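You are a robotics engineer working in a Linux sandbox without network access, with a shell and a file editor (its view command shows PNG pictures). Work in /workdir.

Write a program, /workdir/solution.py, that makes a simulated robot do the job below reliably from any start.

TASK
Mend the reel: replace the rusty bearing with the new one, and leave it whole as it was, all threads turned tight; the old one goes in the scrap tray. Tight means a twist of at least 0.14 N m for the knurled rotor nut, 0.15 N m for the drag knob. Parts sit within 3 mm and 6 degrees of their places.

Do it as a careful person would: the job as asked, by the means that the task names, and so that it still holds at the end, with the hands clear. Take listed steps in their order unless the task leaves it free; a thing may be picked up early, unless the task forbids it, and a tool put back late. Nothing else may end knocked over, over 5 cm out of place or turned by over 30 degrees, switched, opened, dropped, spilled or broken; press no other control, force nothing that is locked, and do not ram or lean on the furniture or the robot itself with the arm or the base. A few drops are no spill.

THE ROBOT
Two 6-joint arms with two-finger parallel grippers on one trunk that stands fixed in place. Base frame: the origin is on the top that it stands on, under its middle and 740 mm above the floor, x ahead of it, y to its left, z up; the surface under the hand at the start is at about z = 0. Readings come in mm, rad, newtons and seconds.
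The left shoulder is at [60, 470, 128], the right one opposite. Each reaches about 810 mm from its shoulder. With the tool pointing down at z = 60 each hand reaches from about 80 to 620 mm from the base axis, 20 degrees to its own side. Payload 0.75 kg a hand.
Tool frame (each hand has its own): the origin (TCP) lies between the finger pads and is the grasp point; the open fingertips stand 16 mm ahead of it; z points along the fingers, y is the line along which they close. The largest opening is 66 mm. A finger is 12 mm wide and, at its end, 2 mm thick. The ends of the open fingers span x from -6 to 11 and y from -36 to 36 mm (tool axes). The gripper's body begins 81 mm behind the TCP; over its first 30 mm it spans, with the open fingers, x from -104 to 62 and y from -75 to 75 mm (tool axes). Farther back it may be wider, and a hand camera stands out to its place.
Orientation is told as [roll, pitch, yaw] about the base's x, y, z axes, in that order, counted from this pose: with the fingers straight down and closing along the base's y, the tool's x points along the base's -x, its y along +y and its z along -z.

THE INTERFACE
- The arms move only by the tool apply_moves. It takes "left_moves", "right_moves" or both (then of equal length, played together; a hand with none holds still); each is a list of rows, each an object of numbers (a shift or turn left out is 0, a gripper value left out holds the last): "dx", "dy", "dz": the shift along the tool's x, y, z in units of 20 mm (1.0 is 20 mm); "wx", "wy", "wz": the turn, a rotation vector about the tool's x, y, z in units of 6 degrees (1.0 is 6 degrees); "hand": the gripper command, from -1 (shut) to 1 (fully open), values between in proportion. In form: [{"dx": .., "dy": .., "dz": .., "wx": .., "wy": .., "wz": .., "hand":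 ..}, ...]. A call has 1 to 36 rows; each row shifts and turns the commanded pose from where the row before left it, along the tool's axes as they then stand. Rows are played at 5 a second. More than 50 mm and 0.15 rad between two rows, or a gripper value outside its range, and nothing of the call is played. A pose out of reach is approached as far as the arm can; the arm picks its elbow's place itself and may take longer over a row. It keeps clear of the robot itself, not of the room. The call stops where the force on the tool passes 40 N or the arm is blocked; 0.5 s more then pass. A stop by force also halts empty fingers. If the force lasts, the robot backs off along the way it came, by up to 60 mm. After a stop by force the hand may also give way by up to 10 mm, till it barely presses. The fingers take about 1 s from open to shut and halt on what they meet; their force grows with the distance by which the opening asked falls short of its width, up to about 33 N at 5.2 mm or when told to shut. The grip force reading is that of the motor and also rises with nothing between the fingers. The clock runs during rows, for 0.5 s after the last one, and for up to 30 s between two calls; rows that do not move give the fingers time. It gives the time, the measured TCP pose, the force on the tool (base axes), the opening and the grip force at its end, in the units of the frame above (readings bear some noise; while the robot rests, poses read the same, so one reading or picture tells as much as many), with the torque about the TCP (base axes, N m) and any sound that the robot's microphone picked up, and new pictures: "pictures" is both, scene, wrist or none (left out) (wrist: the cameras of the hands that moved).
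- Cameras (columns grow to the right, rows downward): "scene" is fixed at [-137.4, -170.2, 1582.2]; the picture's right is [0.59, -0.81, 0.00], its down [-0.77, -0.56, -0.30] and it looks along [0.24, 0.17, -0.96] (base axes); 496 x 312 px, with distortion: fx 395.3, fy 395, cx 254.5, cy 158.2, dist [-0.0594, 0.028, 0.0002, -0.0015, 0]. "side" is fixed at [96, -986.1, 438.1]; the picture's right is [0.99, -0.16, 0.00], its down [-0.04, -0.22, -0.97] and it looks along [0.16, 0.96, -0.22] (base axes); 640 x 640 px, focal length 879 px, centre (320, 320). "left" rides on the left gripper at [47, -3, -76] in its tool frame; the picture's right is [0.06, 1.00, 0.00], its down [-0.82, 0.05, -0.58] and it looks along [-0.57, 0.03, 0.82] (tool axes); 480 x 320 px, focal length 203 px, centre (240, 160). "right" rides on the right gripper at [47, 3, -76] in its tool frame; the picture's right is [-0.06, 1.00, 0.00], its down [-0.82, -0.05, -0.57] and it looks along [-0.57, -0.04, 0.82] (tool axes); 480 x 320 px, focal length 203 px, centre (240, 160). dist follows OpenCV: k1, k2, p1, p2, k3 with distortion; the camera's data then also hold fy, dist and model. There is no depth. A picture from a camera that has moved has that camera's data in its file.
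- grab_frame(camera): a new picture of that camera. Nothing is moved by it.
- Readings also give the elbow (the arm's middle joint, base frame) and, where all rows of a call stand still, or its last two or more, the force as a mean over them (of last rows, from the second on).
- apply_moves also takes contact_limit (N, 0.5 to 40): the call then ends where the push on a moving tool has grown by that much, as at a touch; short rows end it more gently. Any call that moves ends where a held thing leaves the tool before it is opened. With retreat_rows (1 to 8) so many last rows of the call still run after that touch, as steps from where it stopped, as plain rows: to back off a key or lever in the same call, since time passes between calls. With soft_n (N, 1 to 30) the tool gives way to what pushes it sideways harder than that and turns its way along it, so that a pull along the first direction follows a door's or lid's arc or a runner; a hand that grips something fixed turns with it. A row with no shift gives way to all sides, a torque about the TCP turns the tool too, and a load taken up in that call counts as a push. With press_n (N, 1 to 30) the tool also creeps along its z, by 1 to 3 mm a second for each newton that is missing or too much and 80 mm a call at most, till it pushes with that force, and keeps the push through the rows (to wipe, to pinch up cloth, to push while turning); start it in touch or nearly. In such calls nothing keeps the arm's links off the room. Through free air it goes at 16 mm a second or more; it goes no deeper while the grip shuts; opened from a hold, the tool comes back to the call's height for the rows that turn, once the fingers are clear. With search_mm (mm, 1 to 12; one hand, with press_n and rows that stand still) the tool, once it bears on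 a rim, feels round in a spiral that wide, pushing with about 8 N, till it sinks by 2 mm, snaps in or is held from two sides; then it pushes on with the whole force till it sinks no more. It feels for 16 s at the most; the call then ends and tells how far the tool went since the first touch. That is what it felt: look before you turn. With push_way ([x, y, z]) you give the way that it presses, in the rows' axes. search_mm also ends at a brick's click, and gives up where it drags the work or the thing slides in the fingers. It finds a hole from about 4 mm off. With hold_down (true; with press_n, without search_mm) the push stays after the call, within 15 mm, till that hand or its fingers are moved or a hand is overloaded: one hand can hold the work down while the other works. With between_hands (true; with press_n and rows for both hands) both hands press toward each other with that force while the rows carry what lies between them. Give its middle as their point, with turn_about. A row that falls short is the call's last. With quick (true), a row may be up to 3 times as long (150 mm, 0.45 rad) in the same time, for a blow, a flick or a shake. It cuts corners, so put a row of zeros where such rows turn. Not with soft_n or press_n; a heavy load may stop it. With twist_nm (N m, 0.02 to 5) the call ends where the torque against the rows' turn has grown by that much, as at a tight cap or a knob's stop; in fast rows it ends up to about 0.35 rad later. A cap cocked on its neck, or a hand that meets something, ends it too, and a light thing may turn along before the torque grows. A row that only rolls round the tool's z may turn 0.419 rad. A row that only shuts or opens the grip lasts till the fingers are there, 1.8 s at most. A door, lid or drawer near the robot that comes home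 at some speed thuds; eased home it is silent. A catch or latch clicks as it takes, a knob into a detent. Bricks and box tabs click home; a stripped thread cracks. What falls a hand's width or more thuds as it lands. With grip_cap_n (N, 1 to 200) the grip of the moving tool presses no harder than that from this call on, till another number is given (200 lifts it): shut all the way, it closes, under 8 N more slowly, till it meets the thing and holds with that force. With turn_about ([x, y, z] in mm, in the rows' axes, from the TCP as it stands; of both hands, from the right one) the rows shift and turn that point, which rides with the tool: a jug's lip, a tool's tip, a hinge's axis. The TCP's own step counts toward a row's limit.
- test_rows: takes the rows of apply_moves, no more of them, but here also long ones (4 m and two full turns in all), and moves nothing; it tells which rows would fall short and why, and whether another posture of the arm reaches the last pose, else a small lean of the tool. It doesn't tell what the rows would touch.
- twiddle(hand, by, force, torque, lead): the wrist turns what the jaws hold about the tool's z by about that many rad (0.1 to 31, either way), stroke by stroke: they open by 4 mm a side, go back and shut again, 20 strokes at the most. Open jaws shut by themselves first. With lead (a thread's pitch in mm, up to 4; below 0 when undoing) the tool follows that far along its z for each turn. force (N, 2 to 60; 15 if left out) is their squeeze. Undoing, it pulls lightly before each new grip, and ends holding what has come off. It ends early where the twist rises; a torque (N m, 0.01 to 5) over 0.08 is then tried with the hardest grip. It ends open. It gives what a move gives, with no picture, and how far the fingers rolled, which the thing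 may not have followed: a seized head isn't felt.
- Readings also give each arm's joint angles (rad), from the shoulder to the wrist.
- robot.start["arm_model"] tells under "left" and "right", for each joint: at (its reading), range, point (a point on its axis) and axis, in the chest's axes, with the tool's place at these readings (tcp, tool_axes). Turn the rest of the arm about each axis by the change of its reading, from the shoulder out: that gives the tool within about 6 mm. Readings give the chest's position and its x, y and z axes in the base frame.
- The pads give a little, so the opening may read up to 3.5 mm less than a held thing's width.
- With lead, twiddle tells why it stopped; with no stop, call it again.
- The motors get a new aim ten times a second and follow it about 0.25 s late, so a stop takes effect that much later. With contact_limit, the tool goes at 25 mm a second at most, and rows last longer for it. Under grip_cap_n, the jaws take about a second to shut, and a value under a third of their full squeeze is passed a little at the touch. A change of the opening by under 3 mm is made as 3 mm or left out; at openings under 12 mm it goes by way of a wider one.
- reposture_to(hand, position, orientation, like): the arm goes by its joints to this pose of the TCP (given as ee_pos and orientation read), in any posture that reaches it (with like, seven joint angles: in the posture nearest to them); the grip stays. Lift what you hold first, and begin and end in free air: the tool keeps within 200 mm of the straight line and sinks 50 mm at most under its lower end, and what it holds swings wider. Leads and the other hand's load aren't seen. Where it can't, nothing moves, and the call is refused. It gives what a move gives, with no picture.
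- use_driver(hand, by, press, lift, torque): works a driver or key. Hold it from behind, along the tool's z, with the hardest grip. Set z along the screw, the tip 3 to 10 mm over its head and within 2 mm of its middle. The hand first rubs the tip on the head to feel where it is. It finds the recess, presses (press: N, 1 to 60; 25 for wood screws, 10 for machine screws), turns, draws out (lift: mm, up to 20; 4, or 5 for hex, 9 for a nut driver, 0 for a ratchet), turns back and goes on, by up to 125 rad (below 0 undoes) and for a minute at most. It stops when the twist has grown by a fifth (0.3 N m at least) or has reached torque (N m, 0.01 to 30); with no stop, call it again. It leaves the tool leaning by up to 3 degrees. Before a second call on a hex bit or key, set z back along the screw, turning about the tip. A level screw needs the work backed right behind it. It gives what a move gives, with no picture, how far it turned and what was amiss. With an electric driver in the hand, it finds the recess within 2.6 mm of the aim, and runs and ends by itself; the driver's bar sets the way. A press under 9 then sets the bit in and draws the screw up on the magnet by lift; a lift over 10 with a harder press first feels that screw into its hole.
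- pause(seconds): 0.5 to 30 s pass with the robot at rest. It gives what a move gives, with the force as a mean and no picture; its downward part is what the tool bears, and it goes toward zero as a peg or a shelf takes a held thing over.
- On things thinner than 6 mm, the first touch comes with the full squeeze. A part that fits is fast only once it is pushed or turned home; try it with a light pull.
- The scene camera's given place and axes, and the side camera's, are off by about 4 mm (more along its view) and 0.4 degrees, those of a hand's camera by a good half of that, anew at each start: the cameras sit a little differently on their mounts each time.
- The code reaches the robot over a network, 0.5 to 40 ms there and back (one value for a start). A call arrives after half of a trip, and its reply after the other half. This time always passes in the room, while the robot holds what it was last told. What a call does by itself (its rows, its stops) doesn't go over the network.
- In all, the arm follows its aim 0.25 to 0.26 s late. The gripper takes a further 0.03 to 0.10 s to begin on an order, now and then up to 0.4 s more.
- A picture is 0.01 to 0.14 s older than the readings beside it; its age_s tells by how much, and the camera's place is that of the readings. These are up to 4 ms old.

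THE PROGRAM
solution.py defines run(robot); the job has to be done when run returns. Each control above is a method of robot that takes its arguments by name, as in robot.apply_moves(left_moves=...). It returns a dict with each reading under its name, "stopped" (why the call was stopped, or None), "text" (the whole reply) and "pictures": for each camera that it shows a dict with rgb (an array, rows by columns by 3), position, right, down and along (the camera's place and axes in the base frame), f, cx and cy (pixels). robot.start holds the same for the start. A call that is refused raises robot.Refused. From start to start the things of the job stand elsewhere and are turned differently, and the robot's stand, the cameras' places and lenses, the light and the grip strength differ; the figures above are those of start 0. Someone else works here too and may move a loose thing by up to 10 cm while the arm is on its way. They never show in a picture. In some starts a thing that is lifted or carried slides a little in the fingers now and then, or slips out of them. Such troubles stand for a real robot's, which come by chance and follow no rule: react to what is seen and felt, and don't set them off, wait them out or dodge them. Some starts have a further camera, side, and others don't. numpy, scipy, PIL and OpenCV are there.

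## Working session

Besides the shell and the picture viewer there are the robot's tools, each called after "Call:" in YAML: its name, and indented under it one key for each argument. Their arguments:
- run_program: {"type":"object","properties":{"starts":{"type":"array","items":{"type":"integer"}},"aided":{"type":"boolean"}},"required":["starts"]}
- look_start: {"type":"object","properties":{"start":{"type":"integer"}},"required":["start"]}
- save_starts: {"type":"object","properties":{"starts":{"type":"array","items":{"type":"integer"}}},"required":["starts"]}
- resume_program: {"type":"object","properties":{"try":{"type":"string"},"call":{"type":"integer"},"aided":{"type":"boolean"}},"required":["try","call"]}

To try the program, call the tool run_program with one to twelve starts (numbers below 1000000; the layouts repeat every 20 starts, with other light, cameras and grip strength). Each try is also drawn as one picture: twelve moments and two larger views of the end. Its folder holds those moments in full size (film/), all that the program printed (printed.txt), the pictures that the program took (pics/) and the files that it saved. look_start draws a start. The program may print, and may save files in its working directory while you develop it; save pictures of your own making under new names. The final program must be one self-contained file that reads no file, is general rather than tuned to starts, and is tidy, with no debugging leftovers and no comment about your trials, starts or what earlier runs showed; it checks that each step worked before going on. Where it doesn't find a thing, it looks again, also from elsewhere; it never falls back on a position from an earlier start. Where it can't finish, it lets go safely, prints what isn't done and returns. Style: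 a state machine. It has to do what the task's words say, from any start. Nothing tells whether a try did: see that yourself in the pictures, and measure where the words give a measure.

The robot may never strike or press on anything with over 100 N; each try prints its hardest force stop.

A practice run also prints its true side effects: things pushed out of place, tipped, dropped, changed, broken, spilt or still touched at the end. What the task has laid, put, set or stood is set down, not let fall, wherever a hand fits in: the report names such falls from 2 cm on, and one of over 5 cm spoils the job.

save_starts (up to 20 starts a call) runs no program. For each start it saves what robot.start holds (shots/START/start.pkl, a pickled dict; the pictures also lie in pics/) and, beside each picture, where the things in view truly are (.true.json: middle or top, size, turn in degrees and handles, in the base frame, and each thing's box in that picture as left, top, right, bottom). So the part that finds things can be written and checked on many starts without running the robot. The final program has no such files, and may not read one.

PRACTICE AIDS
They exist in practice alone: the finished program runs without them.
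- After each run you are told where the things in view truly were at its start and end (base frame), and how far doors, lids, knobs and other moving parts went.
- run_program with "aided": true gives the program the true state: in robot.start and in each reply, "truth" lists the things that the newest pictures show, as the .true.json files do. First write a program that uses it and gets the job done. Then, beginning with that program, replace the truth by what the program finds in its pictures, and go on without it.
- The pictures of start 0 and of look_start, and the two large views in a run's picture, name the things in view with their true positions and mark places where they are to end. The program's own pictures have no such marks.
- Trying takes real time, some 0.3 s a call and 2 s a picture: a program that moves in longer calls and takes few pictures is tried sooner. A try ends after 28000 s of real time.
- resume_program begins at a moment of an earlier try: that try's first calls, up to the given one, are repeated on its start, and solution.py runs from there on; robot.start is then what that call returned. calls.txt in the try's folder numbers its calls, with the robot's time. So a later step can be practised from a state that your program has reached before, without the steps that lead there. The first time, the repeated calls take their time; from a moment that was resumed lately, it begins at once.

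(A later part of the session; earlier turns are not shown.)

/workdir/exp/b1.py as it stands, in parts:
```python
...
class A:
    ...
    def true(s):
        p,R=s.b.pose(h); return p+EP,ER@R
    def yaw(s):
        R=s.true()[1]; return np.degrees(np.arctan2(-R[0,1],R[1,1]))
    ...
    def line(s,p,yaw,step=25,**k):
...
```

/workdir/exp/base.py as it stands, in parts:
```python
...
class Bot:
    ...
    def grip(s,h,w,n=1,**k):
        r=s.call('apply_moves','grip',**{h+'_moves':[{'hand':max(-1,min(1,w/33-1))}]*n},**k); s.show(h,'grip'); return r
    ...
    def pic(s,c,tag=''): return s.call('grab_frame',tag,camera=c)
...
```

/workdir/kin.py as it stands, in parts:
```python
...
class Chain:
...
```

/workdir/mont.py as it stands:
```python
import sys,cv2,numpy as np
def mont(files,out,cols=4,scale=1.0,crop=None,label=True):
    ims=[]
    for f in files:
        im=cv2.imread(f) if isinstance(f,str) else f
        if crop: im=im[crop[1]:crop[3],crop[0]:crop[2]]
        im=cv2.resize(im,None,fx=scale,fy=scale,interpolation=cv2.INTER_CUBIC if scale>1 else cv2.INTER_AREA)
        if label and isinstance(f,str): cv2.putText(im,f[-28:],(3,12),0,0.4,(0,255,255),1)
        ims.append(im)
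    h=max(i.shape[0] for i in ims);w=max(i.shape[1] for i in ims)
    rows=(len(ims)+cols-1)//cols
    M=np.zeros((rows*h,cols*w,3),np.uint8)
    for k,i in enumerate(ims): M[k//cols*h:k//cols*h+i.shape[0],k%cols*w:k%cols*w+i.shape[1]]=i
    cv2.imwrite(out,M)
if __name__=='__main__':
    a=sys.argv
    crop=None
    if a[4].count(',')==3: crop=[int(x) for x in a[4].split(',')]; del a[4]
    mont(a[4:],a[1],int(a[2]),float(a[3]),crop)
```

Call:
resume_program:
  try: "008_start0"
  call: 312
  aided: true

```text
start 0: the program ran to its end; ended at 612 s after 136 calls; force stops 6, the hardest at 55 N; side effects: none; picture: runs/009_start0/film.png
truly, at the start (base frame, mm): new bearing middle [173.0, -117.0, 8.0], turned -44.0 degrees; reel rotor middle [300.0, 84.0, 120.0], turned -90.0 degrees; loaded spool middle [300.0, 100.0, 149.0], turned -90.0 degrees; drag pack middle [300.0, 100.0, 178.0], turned -90.0 degrees; drag knob middle [300.0, 100.0, 198.0], turned -90.0 degrees; scrap tray inside top [369.0, -74.0, 4.0], turned 19.0 degrees; scrap tray middle [369.0, -74.0, 15.0], turned 19.0 degrees
truly, at the end (base frame, mm): new bearing middle [173.0, -117.0, 8.0], turned -44.0 degrees; reel rotor middle [368.0, 272.0, 30.0], turned -91.0 degrees; loaded spool middle [65.0, 217.0, 23.0], turned -106.0 degrees; drag pack middle [150.0, 189.0, 6.0], turned -87.0 degrees; knurled rotor nut middle [175.0, 18.0, 18.0], turned -151.0 degrees; drag knob middle [169.0, 259.0, 14.0], turned -27.0 degrees; rusty bearing middle [363.0, -42.0, 18.0], turned 14.0 degrees; scrap tray inside top [392.0, -74.0, 4.0], turned 12.0 degrees; scrap tray middle [392.0, -74.0, 15.0], turned 12.0 degrees
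0 [ 223.7  136.7 -197.6] F [-14.0, -8.6, -2.4] w 0.0
100 to [300. 100. 265.] -70 [  96.4  -23.1 -197.7] [  98.2  -23.4 -199.4] [  99.2  -23.8 -201.4] F [-10.4, -23.6, 28.0] w 0.0
   held [399.2  76.2  63.6] F [-10.4, -23.6, 28.0] [173.0, -117.0, 8.0] 0 -44.0
105 to [300. 100. 190.] -70 [  97.8  -24.2 -126.3] [  99.8  -24.6 -124. ] [  99.9  -24.7 -126.2] F [-2.6, 1.8, -0.2] w 0.0
   held [399.9  75.3  63.8] F [-2.6, 1.8, -0.2] [173.0, -117.0, 8.0] 0 -44.0
STOP stopped in row 8 (left hand): the force on the tool passed its limit at 40 N (the readings are from after the stop); the commanded pose is now the measured one
   mid [395.4  75.8  65.4] F [1.5, -0.7, 0.2] [173.0, -117.0, 8.0] 0 -44.0
   down [400.9  75.8  65.3] F [11.0, -13.5, 12.6] [173.0, -117.0, 8.0] 0 -44.0
112 grip [401.1  75.8  65.3] yaw -76.1 [ 117 -666  932   67 -572  253] F [11.7, -12.3, 12.7] Tz -0.25 w 42.0 0.1  ['stops so far: 2, the hardest at 45 N']
113 to [300. 100. 220.] -70 [ 105.8  -27.6 -155.5] F [-7.6, 5.3, 7.0] w 42.0
   done [405.8  72.4  64.5] F [-7.6, 5.3, 7.0] [173.0, -117.0, 8.0] 0 -44.0
115 to [290. 290. 265.] 0 [ 116.  -217.2 -200.6] F [-5.4, 1.8, 11.9] w 42.0
STOP stopped in row 3 (left hand): the force on the tool passed its limit at 46 N (the readings are from after the stop); the commanded pose is now the measured one
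117 to [406.   72.8 265. ] -75.53821217845483 [   0.2   -2.1 -197.1] F [-7.4, 8.2, -0.3] w 42.0
STOP stopped in row 3 (left hand): the force on the tool passed its limit at 48 N (the readings are from after the stop); the commanded pose is now the measured one
119 to [291. 286. 265.] 0 [ 119.4 -213.3 -199.3] F [-1.9, 1.3, -0.9] w 65.9
STOP stopped in row 4 (left hand): the force on the tool passed its limit at 55 N (the readings are from after the stop); the commanded pose is now the measured one
122 to [291. 286.  67.] 0 [ 112.7 -217.4    2.1] [ 113.5 -215.7    5.9] [ 112.4 -215.9    4.2] F [-6.3, 8.9, -0.7] w 65.9
129 to [291. 286.  27.] 0 [  92.5 -222.3    8. ] [  96.3 -224.8    7.9] [  95.1 -223.8    0.4] F [-28.3, 1.5, -9.7] w 60.9
130 grip [386.3  62.4  27.3] yaw -81.7 [-256 -841 1356   97 -722 1183] F [-29.9, 1.5, -11.0] Tz 0.59 w 0.0 11.1  ['stops so far: 6, the hardest at 55 N']
132 to [291. 286. 265.] 0 [  27.  -285.4 -143.2] F [-0.8, 1.0, 0.4] w 0.0
135 to [300. 100. 265.] 0 [-139.2    1.  -133.5] [-142.5    0.5 -128. ] [-140.5   -0.7 -128.4] F [-1.0, 5.3, -1.6] w 0.0
   held [159.5  99.3 136.6] F [-1.0, 5.3, -1.6] [368.0, 272.0, 30.0] 0 -91.0
```

```bash
cd /workdir; R=runs/$(ls runs | tail -1); head -c -1400 $R/printed.txt | awk 'NR<12 || !/^[0-9]* to /' | cut -c1-150 | head -70; ls $R/pics/*.png | xargs -n1 basename | xargs
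```

```text
1 grip [239.8  99.1 219.9] yaw 0.1 [ -2 -25  -9   0   6  -6] F [1.3, -0.9, -2.0] Tz 0.04 w 41.8 0.1  
2 to [300. 100. 220.] -70 [-0.2 -0.3 -0.8] F [-4.5, 4.9, -3.5] w 41.8
3 to [300. 100. 130.] -70 [-0.2 -1.1 -1.4] F [2.4, -1.0, 2.4] w 41.8
4 to [300. 100. 122.] -70 [ 0.3 -1.6 -1.5] F [0.5, -0.5, 2.7] w 41.8
5 to [300. 100. 119.] -70 [ 0.2 -1.6  0.9] F [2.9, -5.4, 0.7] w 41.8
6 to [300. 100. 116.] -70 [ 0.4 -1.5  2.8] F [1.8, -4.5, 1.7] w 41.8
7 to [300. 100. 113.] -70 [ 1.1 -1.2  1. ] F [-0.4, 1.1, 9.4] w 41.8
10 to [300. 100. 119.] -70 [-0.7 -1.  -3.4] [-0.7 -0.8 -2.8] [-0.6 -1.  -2.3] F [0.2, 0.2, -3.2] w 41.8
11 grip [300.   99.1 118.9] yaw -70.1 [ -2 -28  -5   1   1  -2] F [-1.5, 2.0, 0.3] Tz -0.01 w 26.9 18.4  
13 to [300. 100. 140.] -70 [ 0.  -1.  -4.5] F [-1.0, 0.3, -3.8] w 26.9
   lift [300.   99.  135.5] F [-1.0, 0.3, -3.8] [300.0, 100.0, 121.0] 1 -91.0
   lift [300.4  98.7 187.5] F [-1.7, 0.3, -2.5] [300.0, 100.0, 173.0] 0 -91.0
   TRY (0, 0) from [300.9  97.9 185.9] [300.5  98.9 174.1] F [3.5, -5.3, 1.9] [300.0, 100.0, 160.0] 4 -90.0
   TRY (1, 0) from [300.4  99.4 187.6] [301.1  98.6 172.7] F [-0.2, 0.3, 2.9] [300.0, 100.0, 158.0] 5 -89.0
   TRY (-1, 0) from [297.6  99.4 182.6] [300.5  98.9 174.2] F [3.1, -5.0, 1.6] [300.0, 100.0, 160.0] 3 -87.0
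   TRY (0, 1) from [298.9 100.5 182.7] [300.3  98.9 174. ] F [3.1, -5.9, 2.1] [300.0, 100.0, 160.0] 3 -87.0
   TRY (0, -1) from [299.7  97.2 182.7] [299.8  96.9 180.8] F [3.6, -7.1, 8.4] [300.0, 98.0, 167.0] 2 -87.0
   TRY (2, 0) from [302.   98.1 184.7] [301.   98.6 176.7] F [1.7, -4.3, 1.2] [301.0, 100.0, 163.0] 3 -87.0
   TRY (-2, 0) from [297.4  99.4 184.8] [297.2  99.  181.3] F [1.7, -4.4, 8.0] [297.0, 100.0, 167.0] 3 -87.0
   TRY (0, 2) from [299.7 101.1 182.8] [300.3  99.3 178.5] F [3.9, -6.6, 2.8] [300.0, 100.0, 164.0] 2 -87.0
   TRY (0, -2) from [299.7  95.7 182.6] [299.5  95.7 180.9] F [2.5, -3.6, 9.7] [299.0, 97.0, 167.0] 2 -87.0
   TRY (3, 0) from [302.2  99.5 184.7] [302.9  98.5 181. ] F [3.0, -4.6, 8.6] [303.0, 99.0, 167.0] 2 -87.0
   TRY (0, 3) from [300.6 100.4 182.3] [300.6  99.5 172.1] F [4.1, -9.7, 3.0] [300.0, 100.0, 158.0] 2 -87.0
   tray [349.1 -40.6  48.8] F [2.6, -5.8, 9.1] [350.0, -38.0, 37.0] 12 -86.0
79 grip [347.4 -39.6  44.4] yaw -69.8 [  -2  -13  126    0 -117   -7] F [-4.3, 4.1, -0.2] Tz -0.01 w 41.6 0.1  
95 grip [347.5  41.6  32.2] yaw -69.2 [ 391  245 -476   23  -53  381] F [2.8, -4.1, -0.7] Tz 0.01 w 0.0 25.6  
   held [399.2  76.2  63.6] F [-10.4, -23.6, 28.0] [173.0, -117.0, 8.0] 0 -44.0
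   held [399.9  75.3  63.8] F [-2.6, 1.8, -0.2] [173.0, -117.0, 8.0] 0 -44.0
STOP stopped in row 8 (left hand): the force on the tool passed its limit at 40 N (the readings are from after the stop); the commanded pose is now th
   mid [395.4  75.8  65.4] F [1.5, -0.7, 0.2] [173.0, -117.0, 8.0] 0 -44.0
   down [400.9  75.8  65.3] F [11.0, -13.5, 12.6] [173.0, -117.0, 8.0] 0 -44.0
112 grip [401.1  75.8  65.3] yaw -76.1 [ 117 -666  932   67 -572  253] F [11.7, -12.3, 12.7] Tz -0.25 w 42.0 0.1  ['stops so far: 2, the hardest at 45
   done [405.8  72.4  64.5] F [-7.6, 5.3, 7.0] [173.0, -117.0, 8.0] 0 -44.0
367_left.png 371_left.png 430_left.png 435_left.png 439_left.png 442_left.png 447_left.png 455_left.png 460_left.png 465_left.png 470_left.png 474_left.png 476_left.png 483_left.png 492_left.png 498_left.png
```

```bash
cd /workdir
R=runs/009_start0/pics; python3 mont.py v/a.jpg 3 2 110,0,370,260 $R/{367,371,430}_left.png; python3 mont.py v/b.jpg 3 1.05 shots/{0,1,2,4,5,8,12,15,19}/pics/000_scene.png;  python3 mont.py v/a.jpg 1 1 v/a.jpg v/b.jpg
```

```text
(no output)
```

View /workdir/v/a.jpg

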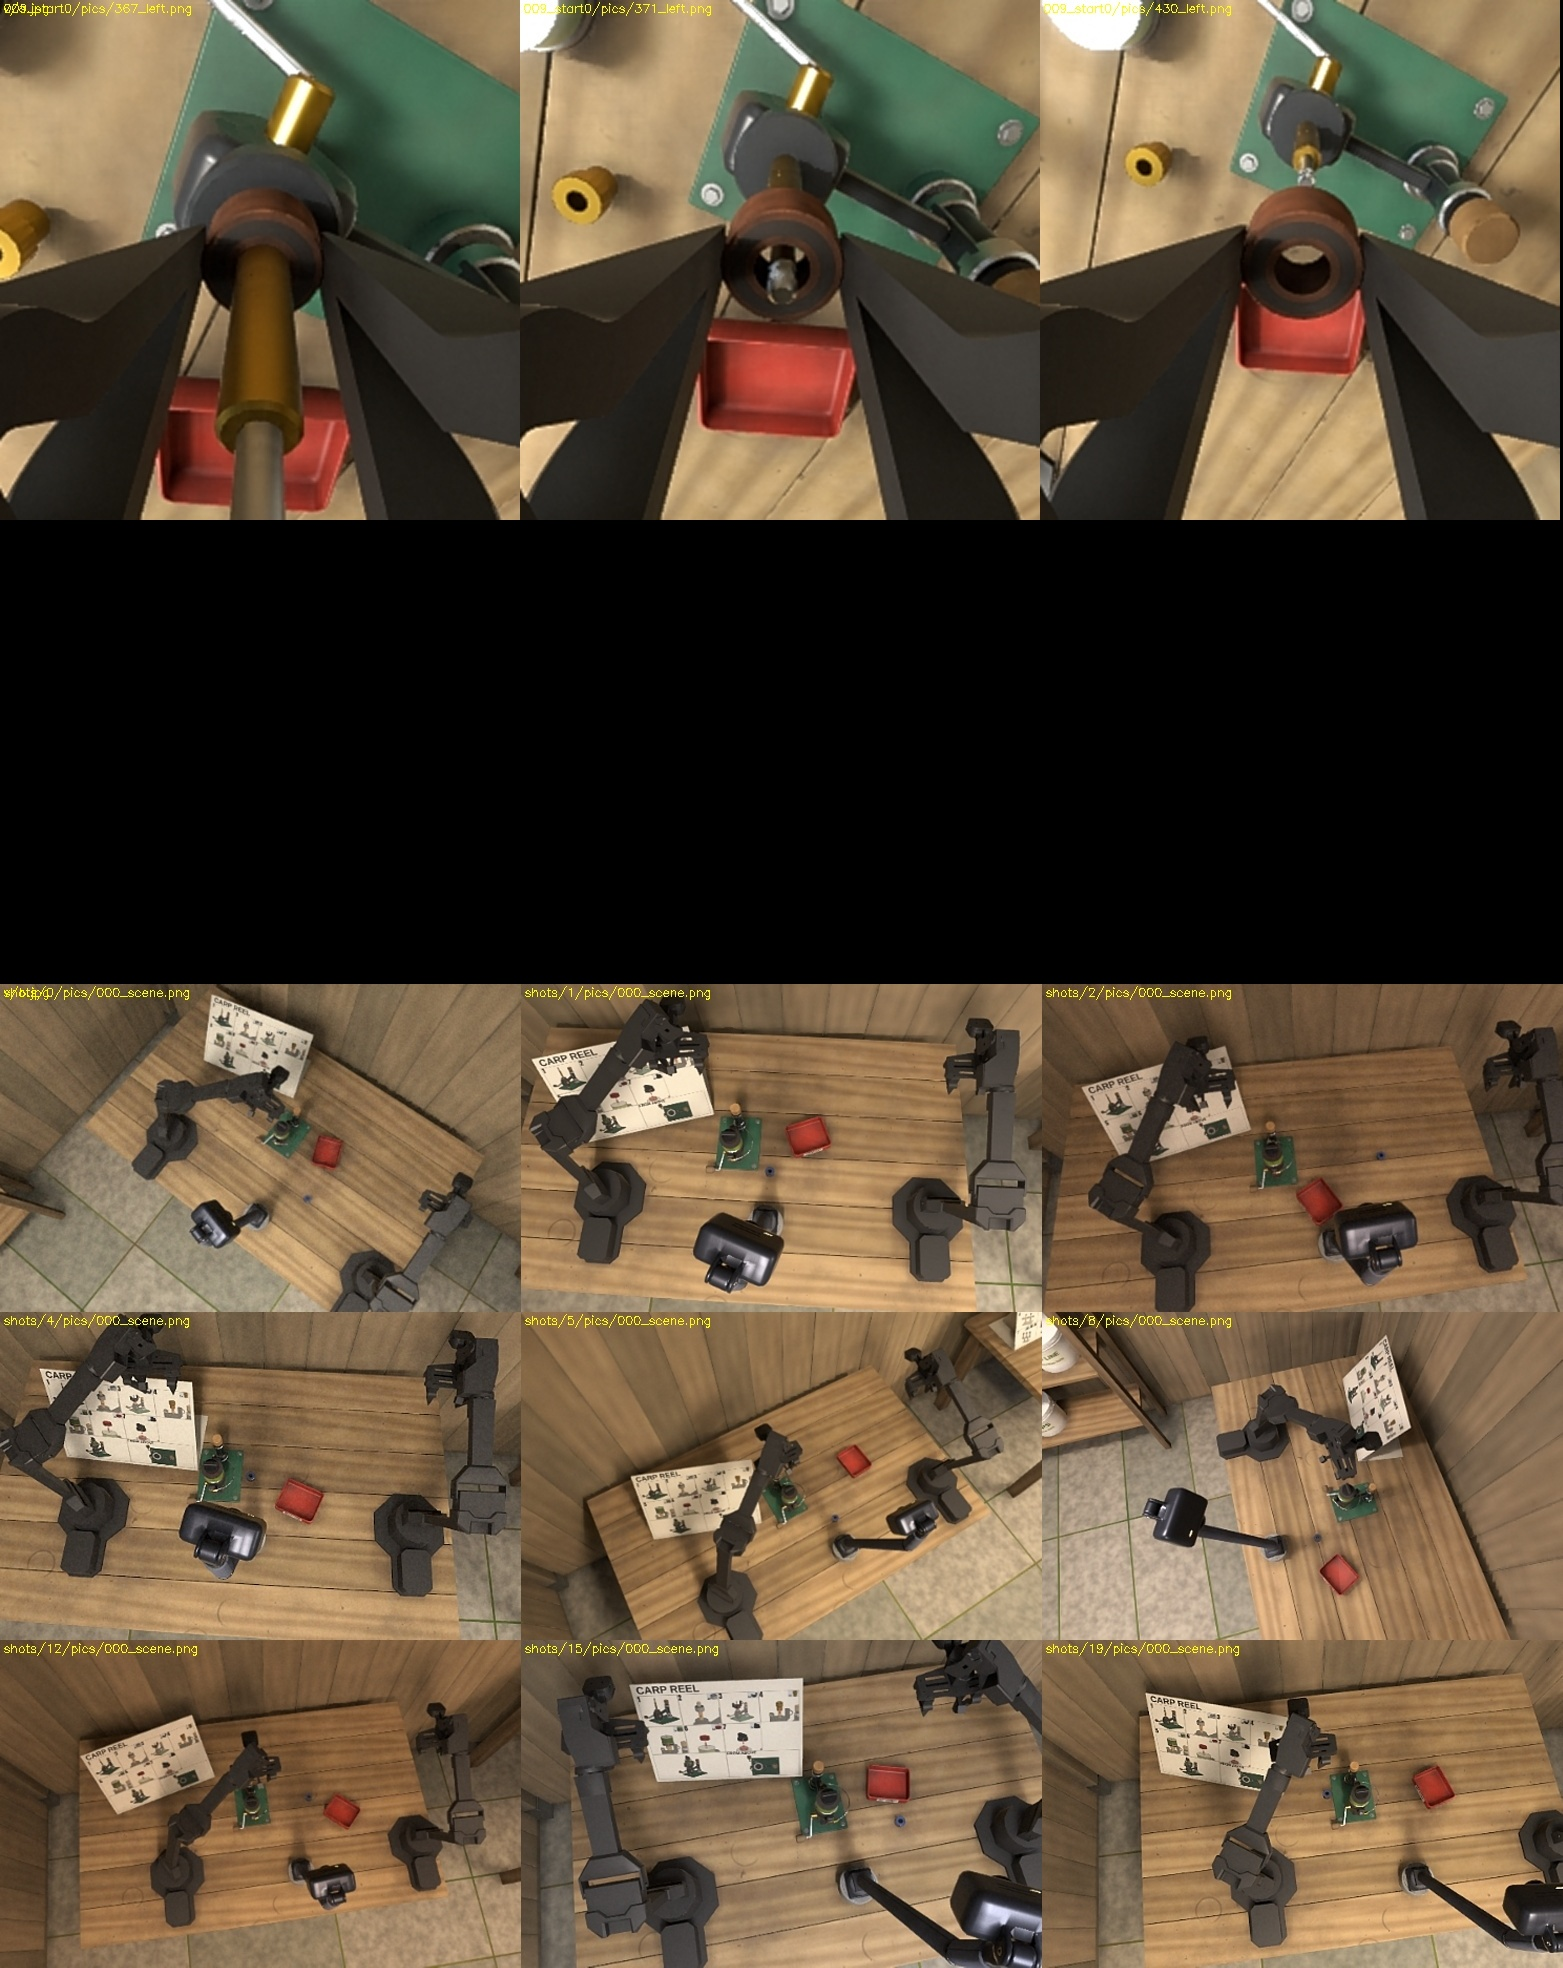

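```bash
cd /workdir
cat > exp/e9.py <<'E'
def main(b):
    global C,ER,EP
    ER=np.eye(3);EP=np.zeros(3)
    t=[t for t in b.last['truth'] if t['name']=='drag knob'][0]; C=np.array(t['centre'])*[1,1,0]; print(C)
    a=A(b); a.ch=Chain(b.r.start,h); S=np.array([60,470,0.])
    def go(p,yaw,pic=True):
        assert np.hypot(np.linalg.norm((p-S)[:2]),p[2]+72)<585,p
        a.line(p,yaw); pic and b.pic('left')
    go(C+[0,0,300],0)
    for y in (60,0,-60,-120,-180): go(C+[0,0,290],y)
    for y in (-180,-120,-60,0,60): go(C+[0,0,245],y)
    for ang,r,z in [(0,80,320),(0,80,250),(-45,150,300),(-45,190,200),(-45,190,120),(-80,150,300),(-80,190,120),(-80,190,60),(-120,120,300),(-170,110,260),(90,60,260),(60,110,260),(30,110,290),(0,0,340)]:
        p=C+[-r*np.cos(np.radians(ang)),-r*np.sin(np.radians(ang)),z]
        if np.hypot(np.linalg.norm((p-S)[:2]),p[2]+72)>580 or np.linalg.norm((p-S)[:2])<170 or np.linalg.norm(p[:2])<150: continue
        q=a.true()[0]
        if abs(p-q)[:2].max()>70 and q[2]<250: go(np.r_[q[:2],260],a.yaw() if a.yaw()<100 else a.yaw()-360,False)
        if abs(p-q)[:2].max()>70 and z<250: go(np.r_[p[:2],260],ang,False)
        go(p,ang)
    for w in (66,50,35,20,5):
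        a.grip(w,False); b.pic('left')
E
cat kin.py exp/base.py exp/b1.py exp/e9.py > solution.py
```

```text
(no output)
```

Call:
run_program:
  starts: [0,11,12,13,19,36]
  aided: true

```text
start 0: the program ran to its end; ended at 53 s after 55 calls; force stops 0; side effects: none; picture: runs/010_start0/film.png
truly, at the start (base frame, mm): new bearing middle [173.0, -117.0, 8.0], turned -44.0 degrees; reel rotor middle [300.0, 84.0, 120.0], turned -90.0 degrees; loaded spool middle [300.0, 100.0, 149.0], turned -90.0 degrees; drag pack middle [300.0, 100.0, 178.0], turned -90.0 degrees; drag knob middle [300.0, 100.0, 198.0], turned -90.0 degrees; scrap tray inside top [369.0, -74.0, 4.0], turned 19.0 degrees; scrap tray middle [369.0, -74.0, 15.0], turned 19.0 degrees
truly, at the end (base frame, mm): new bearing middle [173.0, -117.0, 8.0], turned -44.0 degrees; reel rotor middle [300.0, 84.0, 120.0], turned -90.0 degrees; loaded spool middle [300.0, 100.0, 149.0], turned -90.0 degrees; drag pack middle [300.0, 100.0, 178.0], turned -90.0 degrees; drag knob middle [300.0, 100.0, 198.0], turned -90.0 degrees; scrap tray inside top [369.0, -74.0, 4.0], turned 19.0 degrees; scrap tray middle [369.0, -74.0, 15.0], turned 19.0 degrees
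[300. 100.   0.]

start 11: the program ran to its end; ended at 54 s after 56 calls; force stops 0; side effects: none; picture: runs/010_start11/film.png
truly, at the start (base frame, mm): new bearing middle [276.0, 21.0, 8.0], turned 148.0 degrees; reel rotor middle [300.0, 84.0, 120.0], turned -90.0 degrees; loaded spool middle [300.0, 100.0, 149.0], turned -90.0 degrees; drag pack middle [300.0, 100.0, 178.0], turned -90.0 degrees; drag knob middle [300.0, 100.0, 198.0], turned -90.0 degrees; scrap tray inside top [192.0, -187.0, 4.0], turned -104.0 degrees; scrap tray middle [192.0, -187.0, 15.0], turned -104.0 degrees
truly, at the end (base frame, mm): new bearing middle [276.0, 21.0, 8.0], turned 148.0 degrees; reel rotor middle [300.0, 84.0, 120.0], turned -90.0 degrees; loaded spool middle [300.0, 100.0, 149.0], turned -90.0 degrees; drag pack middle [300.0, 100.0, 178.0], turned -90.0 degrees; drag knob middle [300.0, 100.0, 198.0], turned -90.0 degrees; scrap tray inside top [192.0, -187.0, 4.0], turned -104.0 degrees; scrap tray middle [192.0, -187.0, 15.0], turned -104.0 degrees
[300. 100.   0.]

start 12: the program ran to its end; ended at 63 s after 64 calls; force stops 0; side effects: none; picture: runs/010_start12/film.png
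truly, at the start (base frame, mm): new bearing middle [296.0, -81.0, 8.0], turned -92.0 degrees; reel rotor middle [250.0, 134.0, 120.0], turned -90.0 degrees; loaded spool middle [250.0, 150.0, 149.0], turned -90.0 degrees; drag pack middle [250.0, 150.0, 178.0], turned -90.0 degrees; drag knob middle [250.0, 150.0, 198.0], turned -90.0 degrees; scrap tray inside top [215.0, -202.0, 4.0], turned 48.0 degrees; scrap tray middle [215.0, -202.0, 15.0], turned 48.0 degrees
truly, at the end (base frame, mm): new bearing middle [296.0, -81.0, 8.0], turned -92.0 degrees; reel rotor middle [250.0, 134.0, 120.0], turned -90.0 degrees; loaded spool middle [250.0, 150.0, 149.0], turned -90.0 degrees; drag pack middle [250.0, 150.0, 178.0], turned -90.0 degrees; drag knob middle [250.0, 150.0, 198.0], turned -90.0 degrees; scrap tray inside top [215.0, -202.0, 4.0], turned 48.0 degrees; scrap tray middle [215.0, -202.0, 15.0], turned 48.0 degrees
[250. 150.   0.]

start 13: the program crashed; ended at 0 s after 0 calls; force stops 0; side effects: none; picture: runs/010_start13/film.png
truly, at the start (base frame, mm): new bearing middle [290.0, -113.0, 8.0], turned -60.0 degrees; reel rotor middle [300.0, 34.0, 120.0], turned -90.0 degrees; loaded spool middle [300.0, 50.0, 149.0], turned -90.0 degrees; drag pack middle [300.0, 50.0, 178.0], turned -90.0 degrees; drag knob middle [300.0, 50.0, 198.0], turned -90.0 degrees; scrap tray inside top [160.0, -13.0, 4.0], turned 48.0 degrees; scrap tray middle [160.0, -13.0, 15.0], turned 48.0 degrees
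truly, at the end (base frame, mm): new bearing middle [290.0, -113.0, 8.0], turned -60.0 degrees; reel rotor middle [300.0, 34.0, 120.0], turned -90.0 degrees; loaded spool middle [300.0, 50.0, 149.0], turned -90.0 degrees; drag pack middle [300.0, 50.0, 178.0], turned -90.0 degrees; drag knob middle [300.0, 50.0, 198.0], turned -90.0 degrees; scrap tray inside top [160.0, -13.0, 4.0], turned 48.0 degrees; scrap tray middle [160.0, -13.0, 15.0], turned 48.0 degrees
[300.  50.   0.]
Traceback (most recent call last):
  File "solution.py", line 83, in run
    try: main(Bot(robot))
         ~~~~^^^^^^^^^^^^
  File "solution.py", line 145, in main
    go(C+[0,0,300],0)
    ~~^^^^^^^^^^^^^^^
  File "solution.py", line 143, in go
    assert np.hypot(np.linalg.norm((p-S)[:2]),p[2]+72)<585,p
           ^^^^^^^^^^^^^^^^^^^^^^^^^^^^^^^^^^^^^^^^^^^^^^^
AssertionError: [300.  50. 300.]

start 19: the program ran to its end; ended at 66 s after 64 calls; force stops 0; side effects: none; picture: runs/010_start19/film.png
truly, at the start (base frame, mm): new bearing middle [313.0, 233.0, 8.0], turned -160.0 degrees; reel rotor middle [250.0, 134.0, 120.0], turned -90.0 degrees; loaded spool middle [250.0, 150.0, 149.0], turned -90.0 degrees; drag pack middle [250.0, 150.0, 178.0], turned -90.0 degrees; drag knob middle [250.0, 150.0, 198.0], turned -90.0 degrees; scrap tray inside top [289.0, -118.0, 4.0], turned -163.0 degrees; leaflet middle [487.0, 546.0, 133.0], turned -108.0 degrees
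truly, at the end (base frame, mm): new bearing middle [313.0, 233.0, 8.0], turned -160.0 degrees; reel rotor middle [250.0, 134.0, 120.0], turned -90.0 degrees; loaded spool middle [250.0, 150.0, 149.0], turned -90.0 degrees; drag pack middle [250.0, 150.0, 178.0], turned -90.0 degrees; drag knob middle [250.0, 150.0, 198.0], turned -90.0 degrees; scrap tray inside top [289.0, -118.0, 4.0], turned -163.0 degrees; scrap tray middle [289.0, -118.0, 15.0], turned -163.0 degrees
[250. 150.   0.]

start 36: the program crashed; ended at 0 s after 0 calls; force stops 0; side effects: none; picture: runs/010_start36/film.png
truly, at the start (base frame, mm): new bearing middle [196.0, 23.0, 8.0], turned 100.0 degrees; reel rotor middle [250.0, 34.0, 120.0], turned -90.0 degrees; loaded spool middle [250.0, 50.0, 149.0], turned -90.0 degrees; drag pack middle [250.0, 50.0, 178.0], turned -90.0 degrees; drag knob middle [250.0, 50.0, 198.0], turned -90.0 degrees; scrap tray inside top [333.0, -106.0, 4.0], turned 37.0 degrees; leaflet middle [508.0, 271.0, 133.0], turned -73.0 degrees; scrap tray middle [333.0, -106.0, 15.0], turned 37.0 degrees
truly, at the end (base frame, mm): new bearing middle [196.0, 23.0, 8.0], turned 100.0 degrees; reel rotor middle [250.0, 34.0, 120.0], turned -90.0 degrees; loaded spool middle [250.0, 50.0, 149.0], turned -90.0 degrees; drag pack middle [250.0, 50.0, 178.0], turned -90.0 degrees; drag knob middle [250.0, 50.0, 198.0], turned -90.0 degrees; scrap tray inside top [333.0, -106.0, 4.0], turned 37.0 degrees; leaflet middle [508.0, 271.0, 133.0], turned -73.0 degrees; scrap tray middle [333.0, -106.0, 15.0], turned 37.0 degrees
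[250.  50.   0.]
Traceback (most recent call last):
  File "solution.py", line 83, in run
    try: main(Bot(robot))
         ~~~~^^^^^^^^^^^^
  File "solution.py", line 145, in main
    go(C+[0,0,300],0)
    ~~^^^^^^^^^^^^^^^
  File "solution.py", line 143, in go
    assert np.hypot(np.linalg.norm((p-S)[:2]),p[2]+72)<585,p
           ^^^^^^^^^^^^^^^^^^^^^^^^^^^^^^^^^^^^^^^^^^^^^^^
AssertionError: [250.  50. 300.]
```

```bash
cd /workdir; R=runs/010_start0/pics; F=($(ls $R/*_left.png)); python3 mont.py v/a.jpg 2 7 190,20,300,190 ${F[3]} ${F[9]};  python3 mont.py v/b.jpg 1 7 135,95,355,175 ${F[-5]} ${F[-3]}
```

```text
(no output)
```

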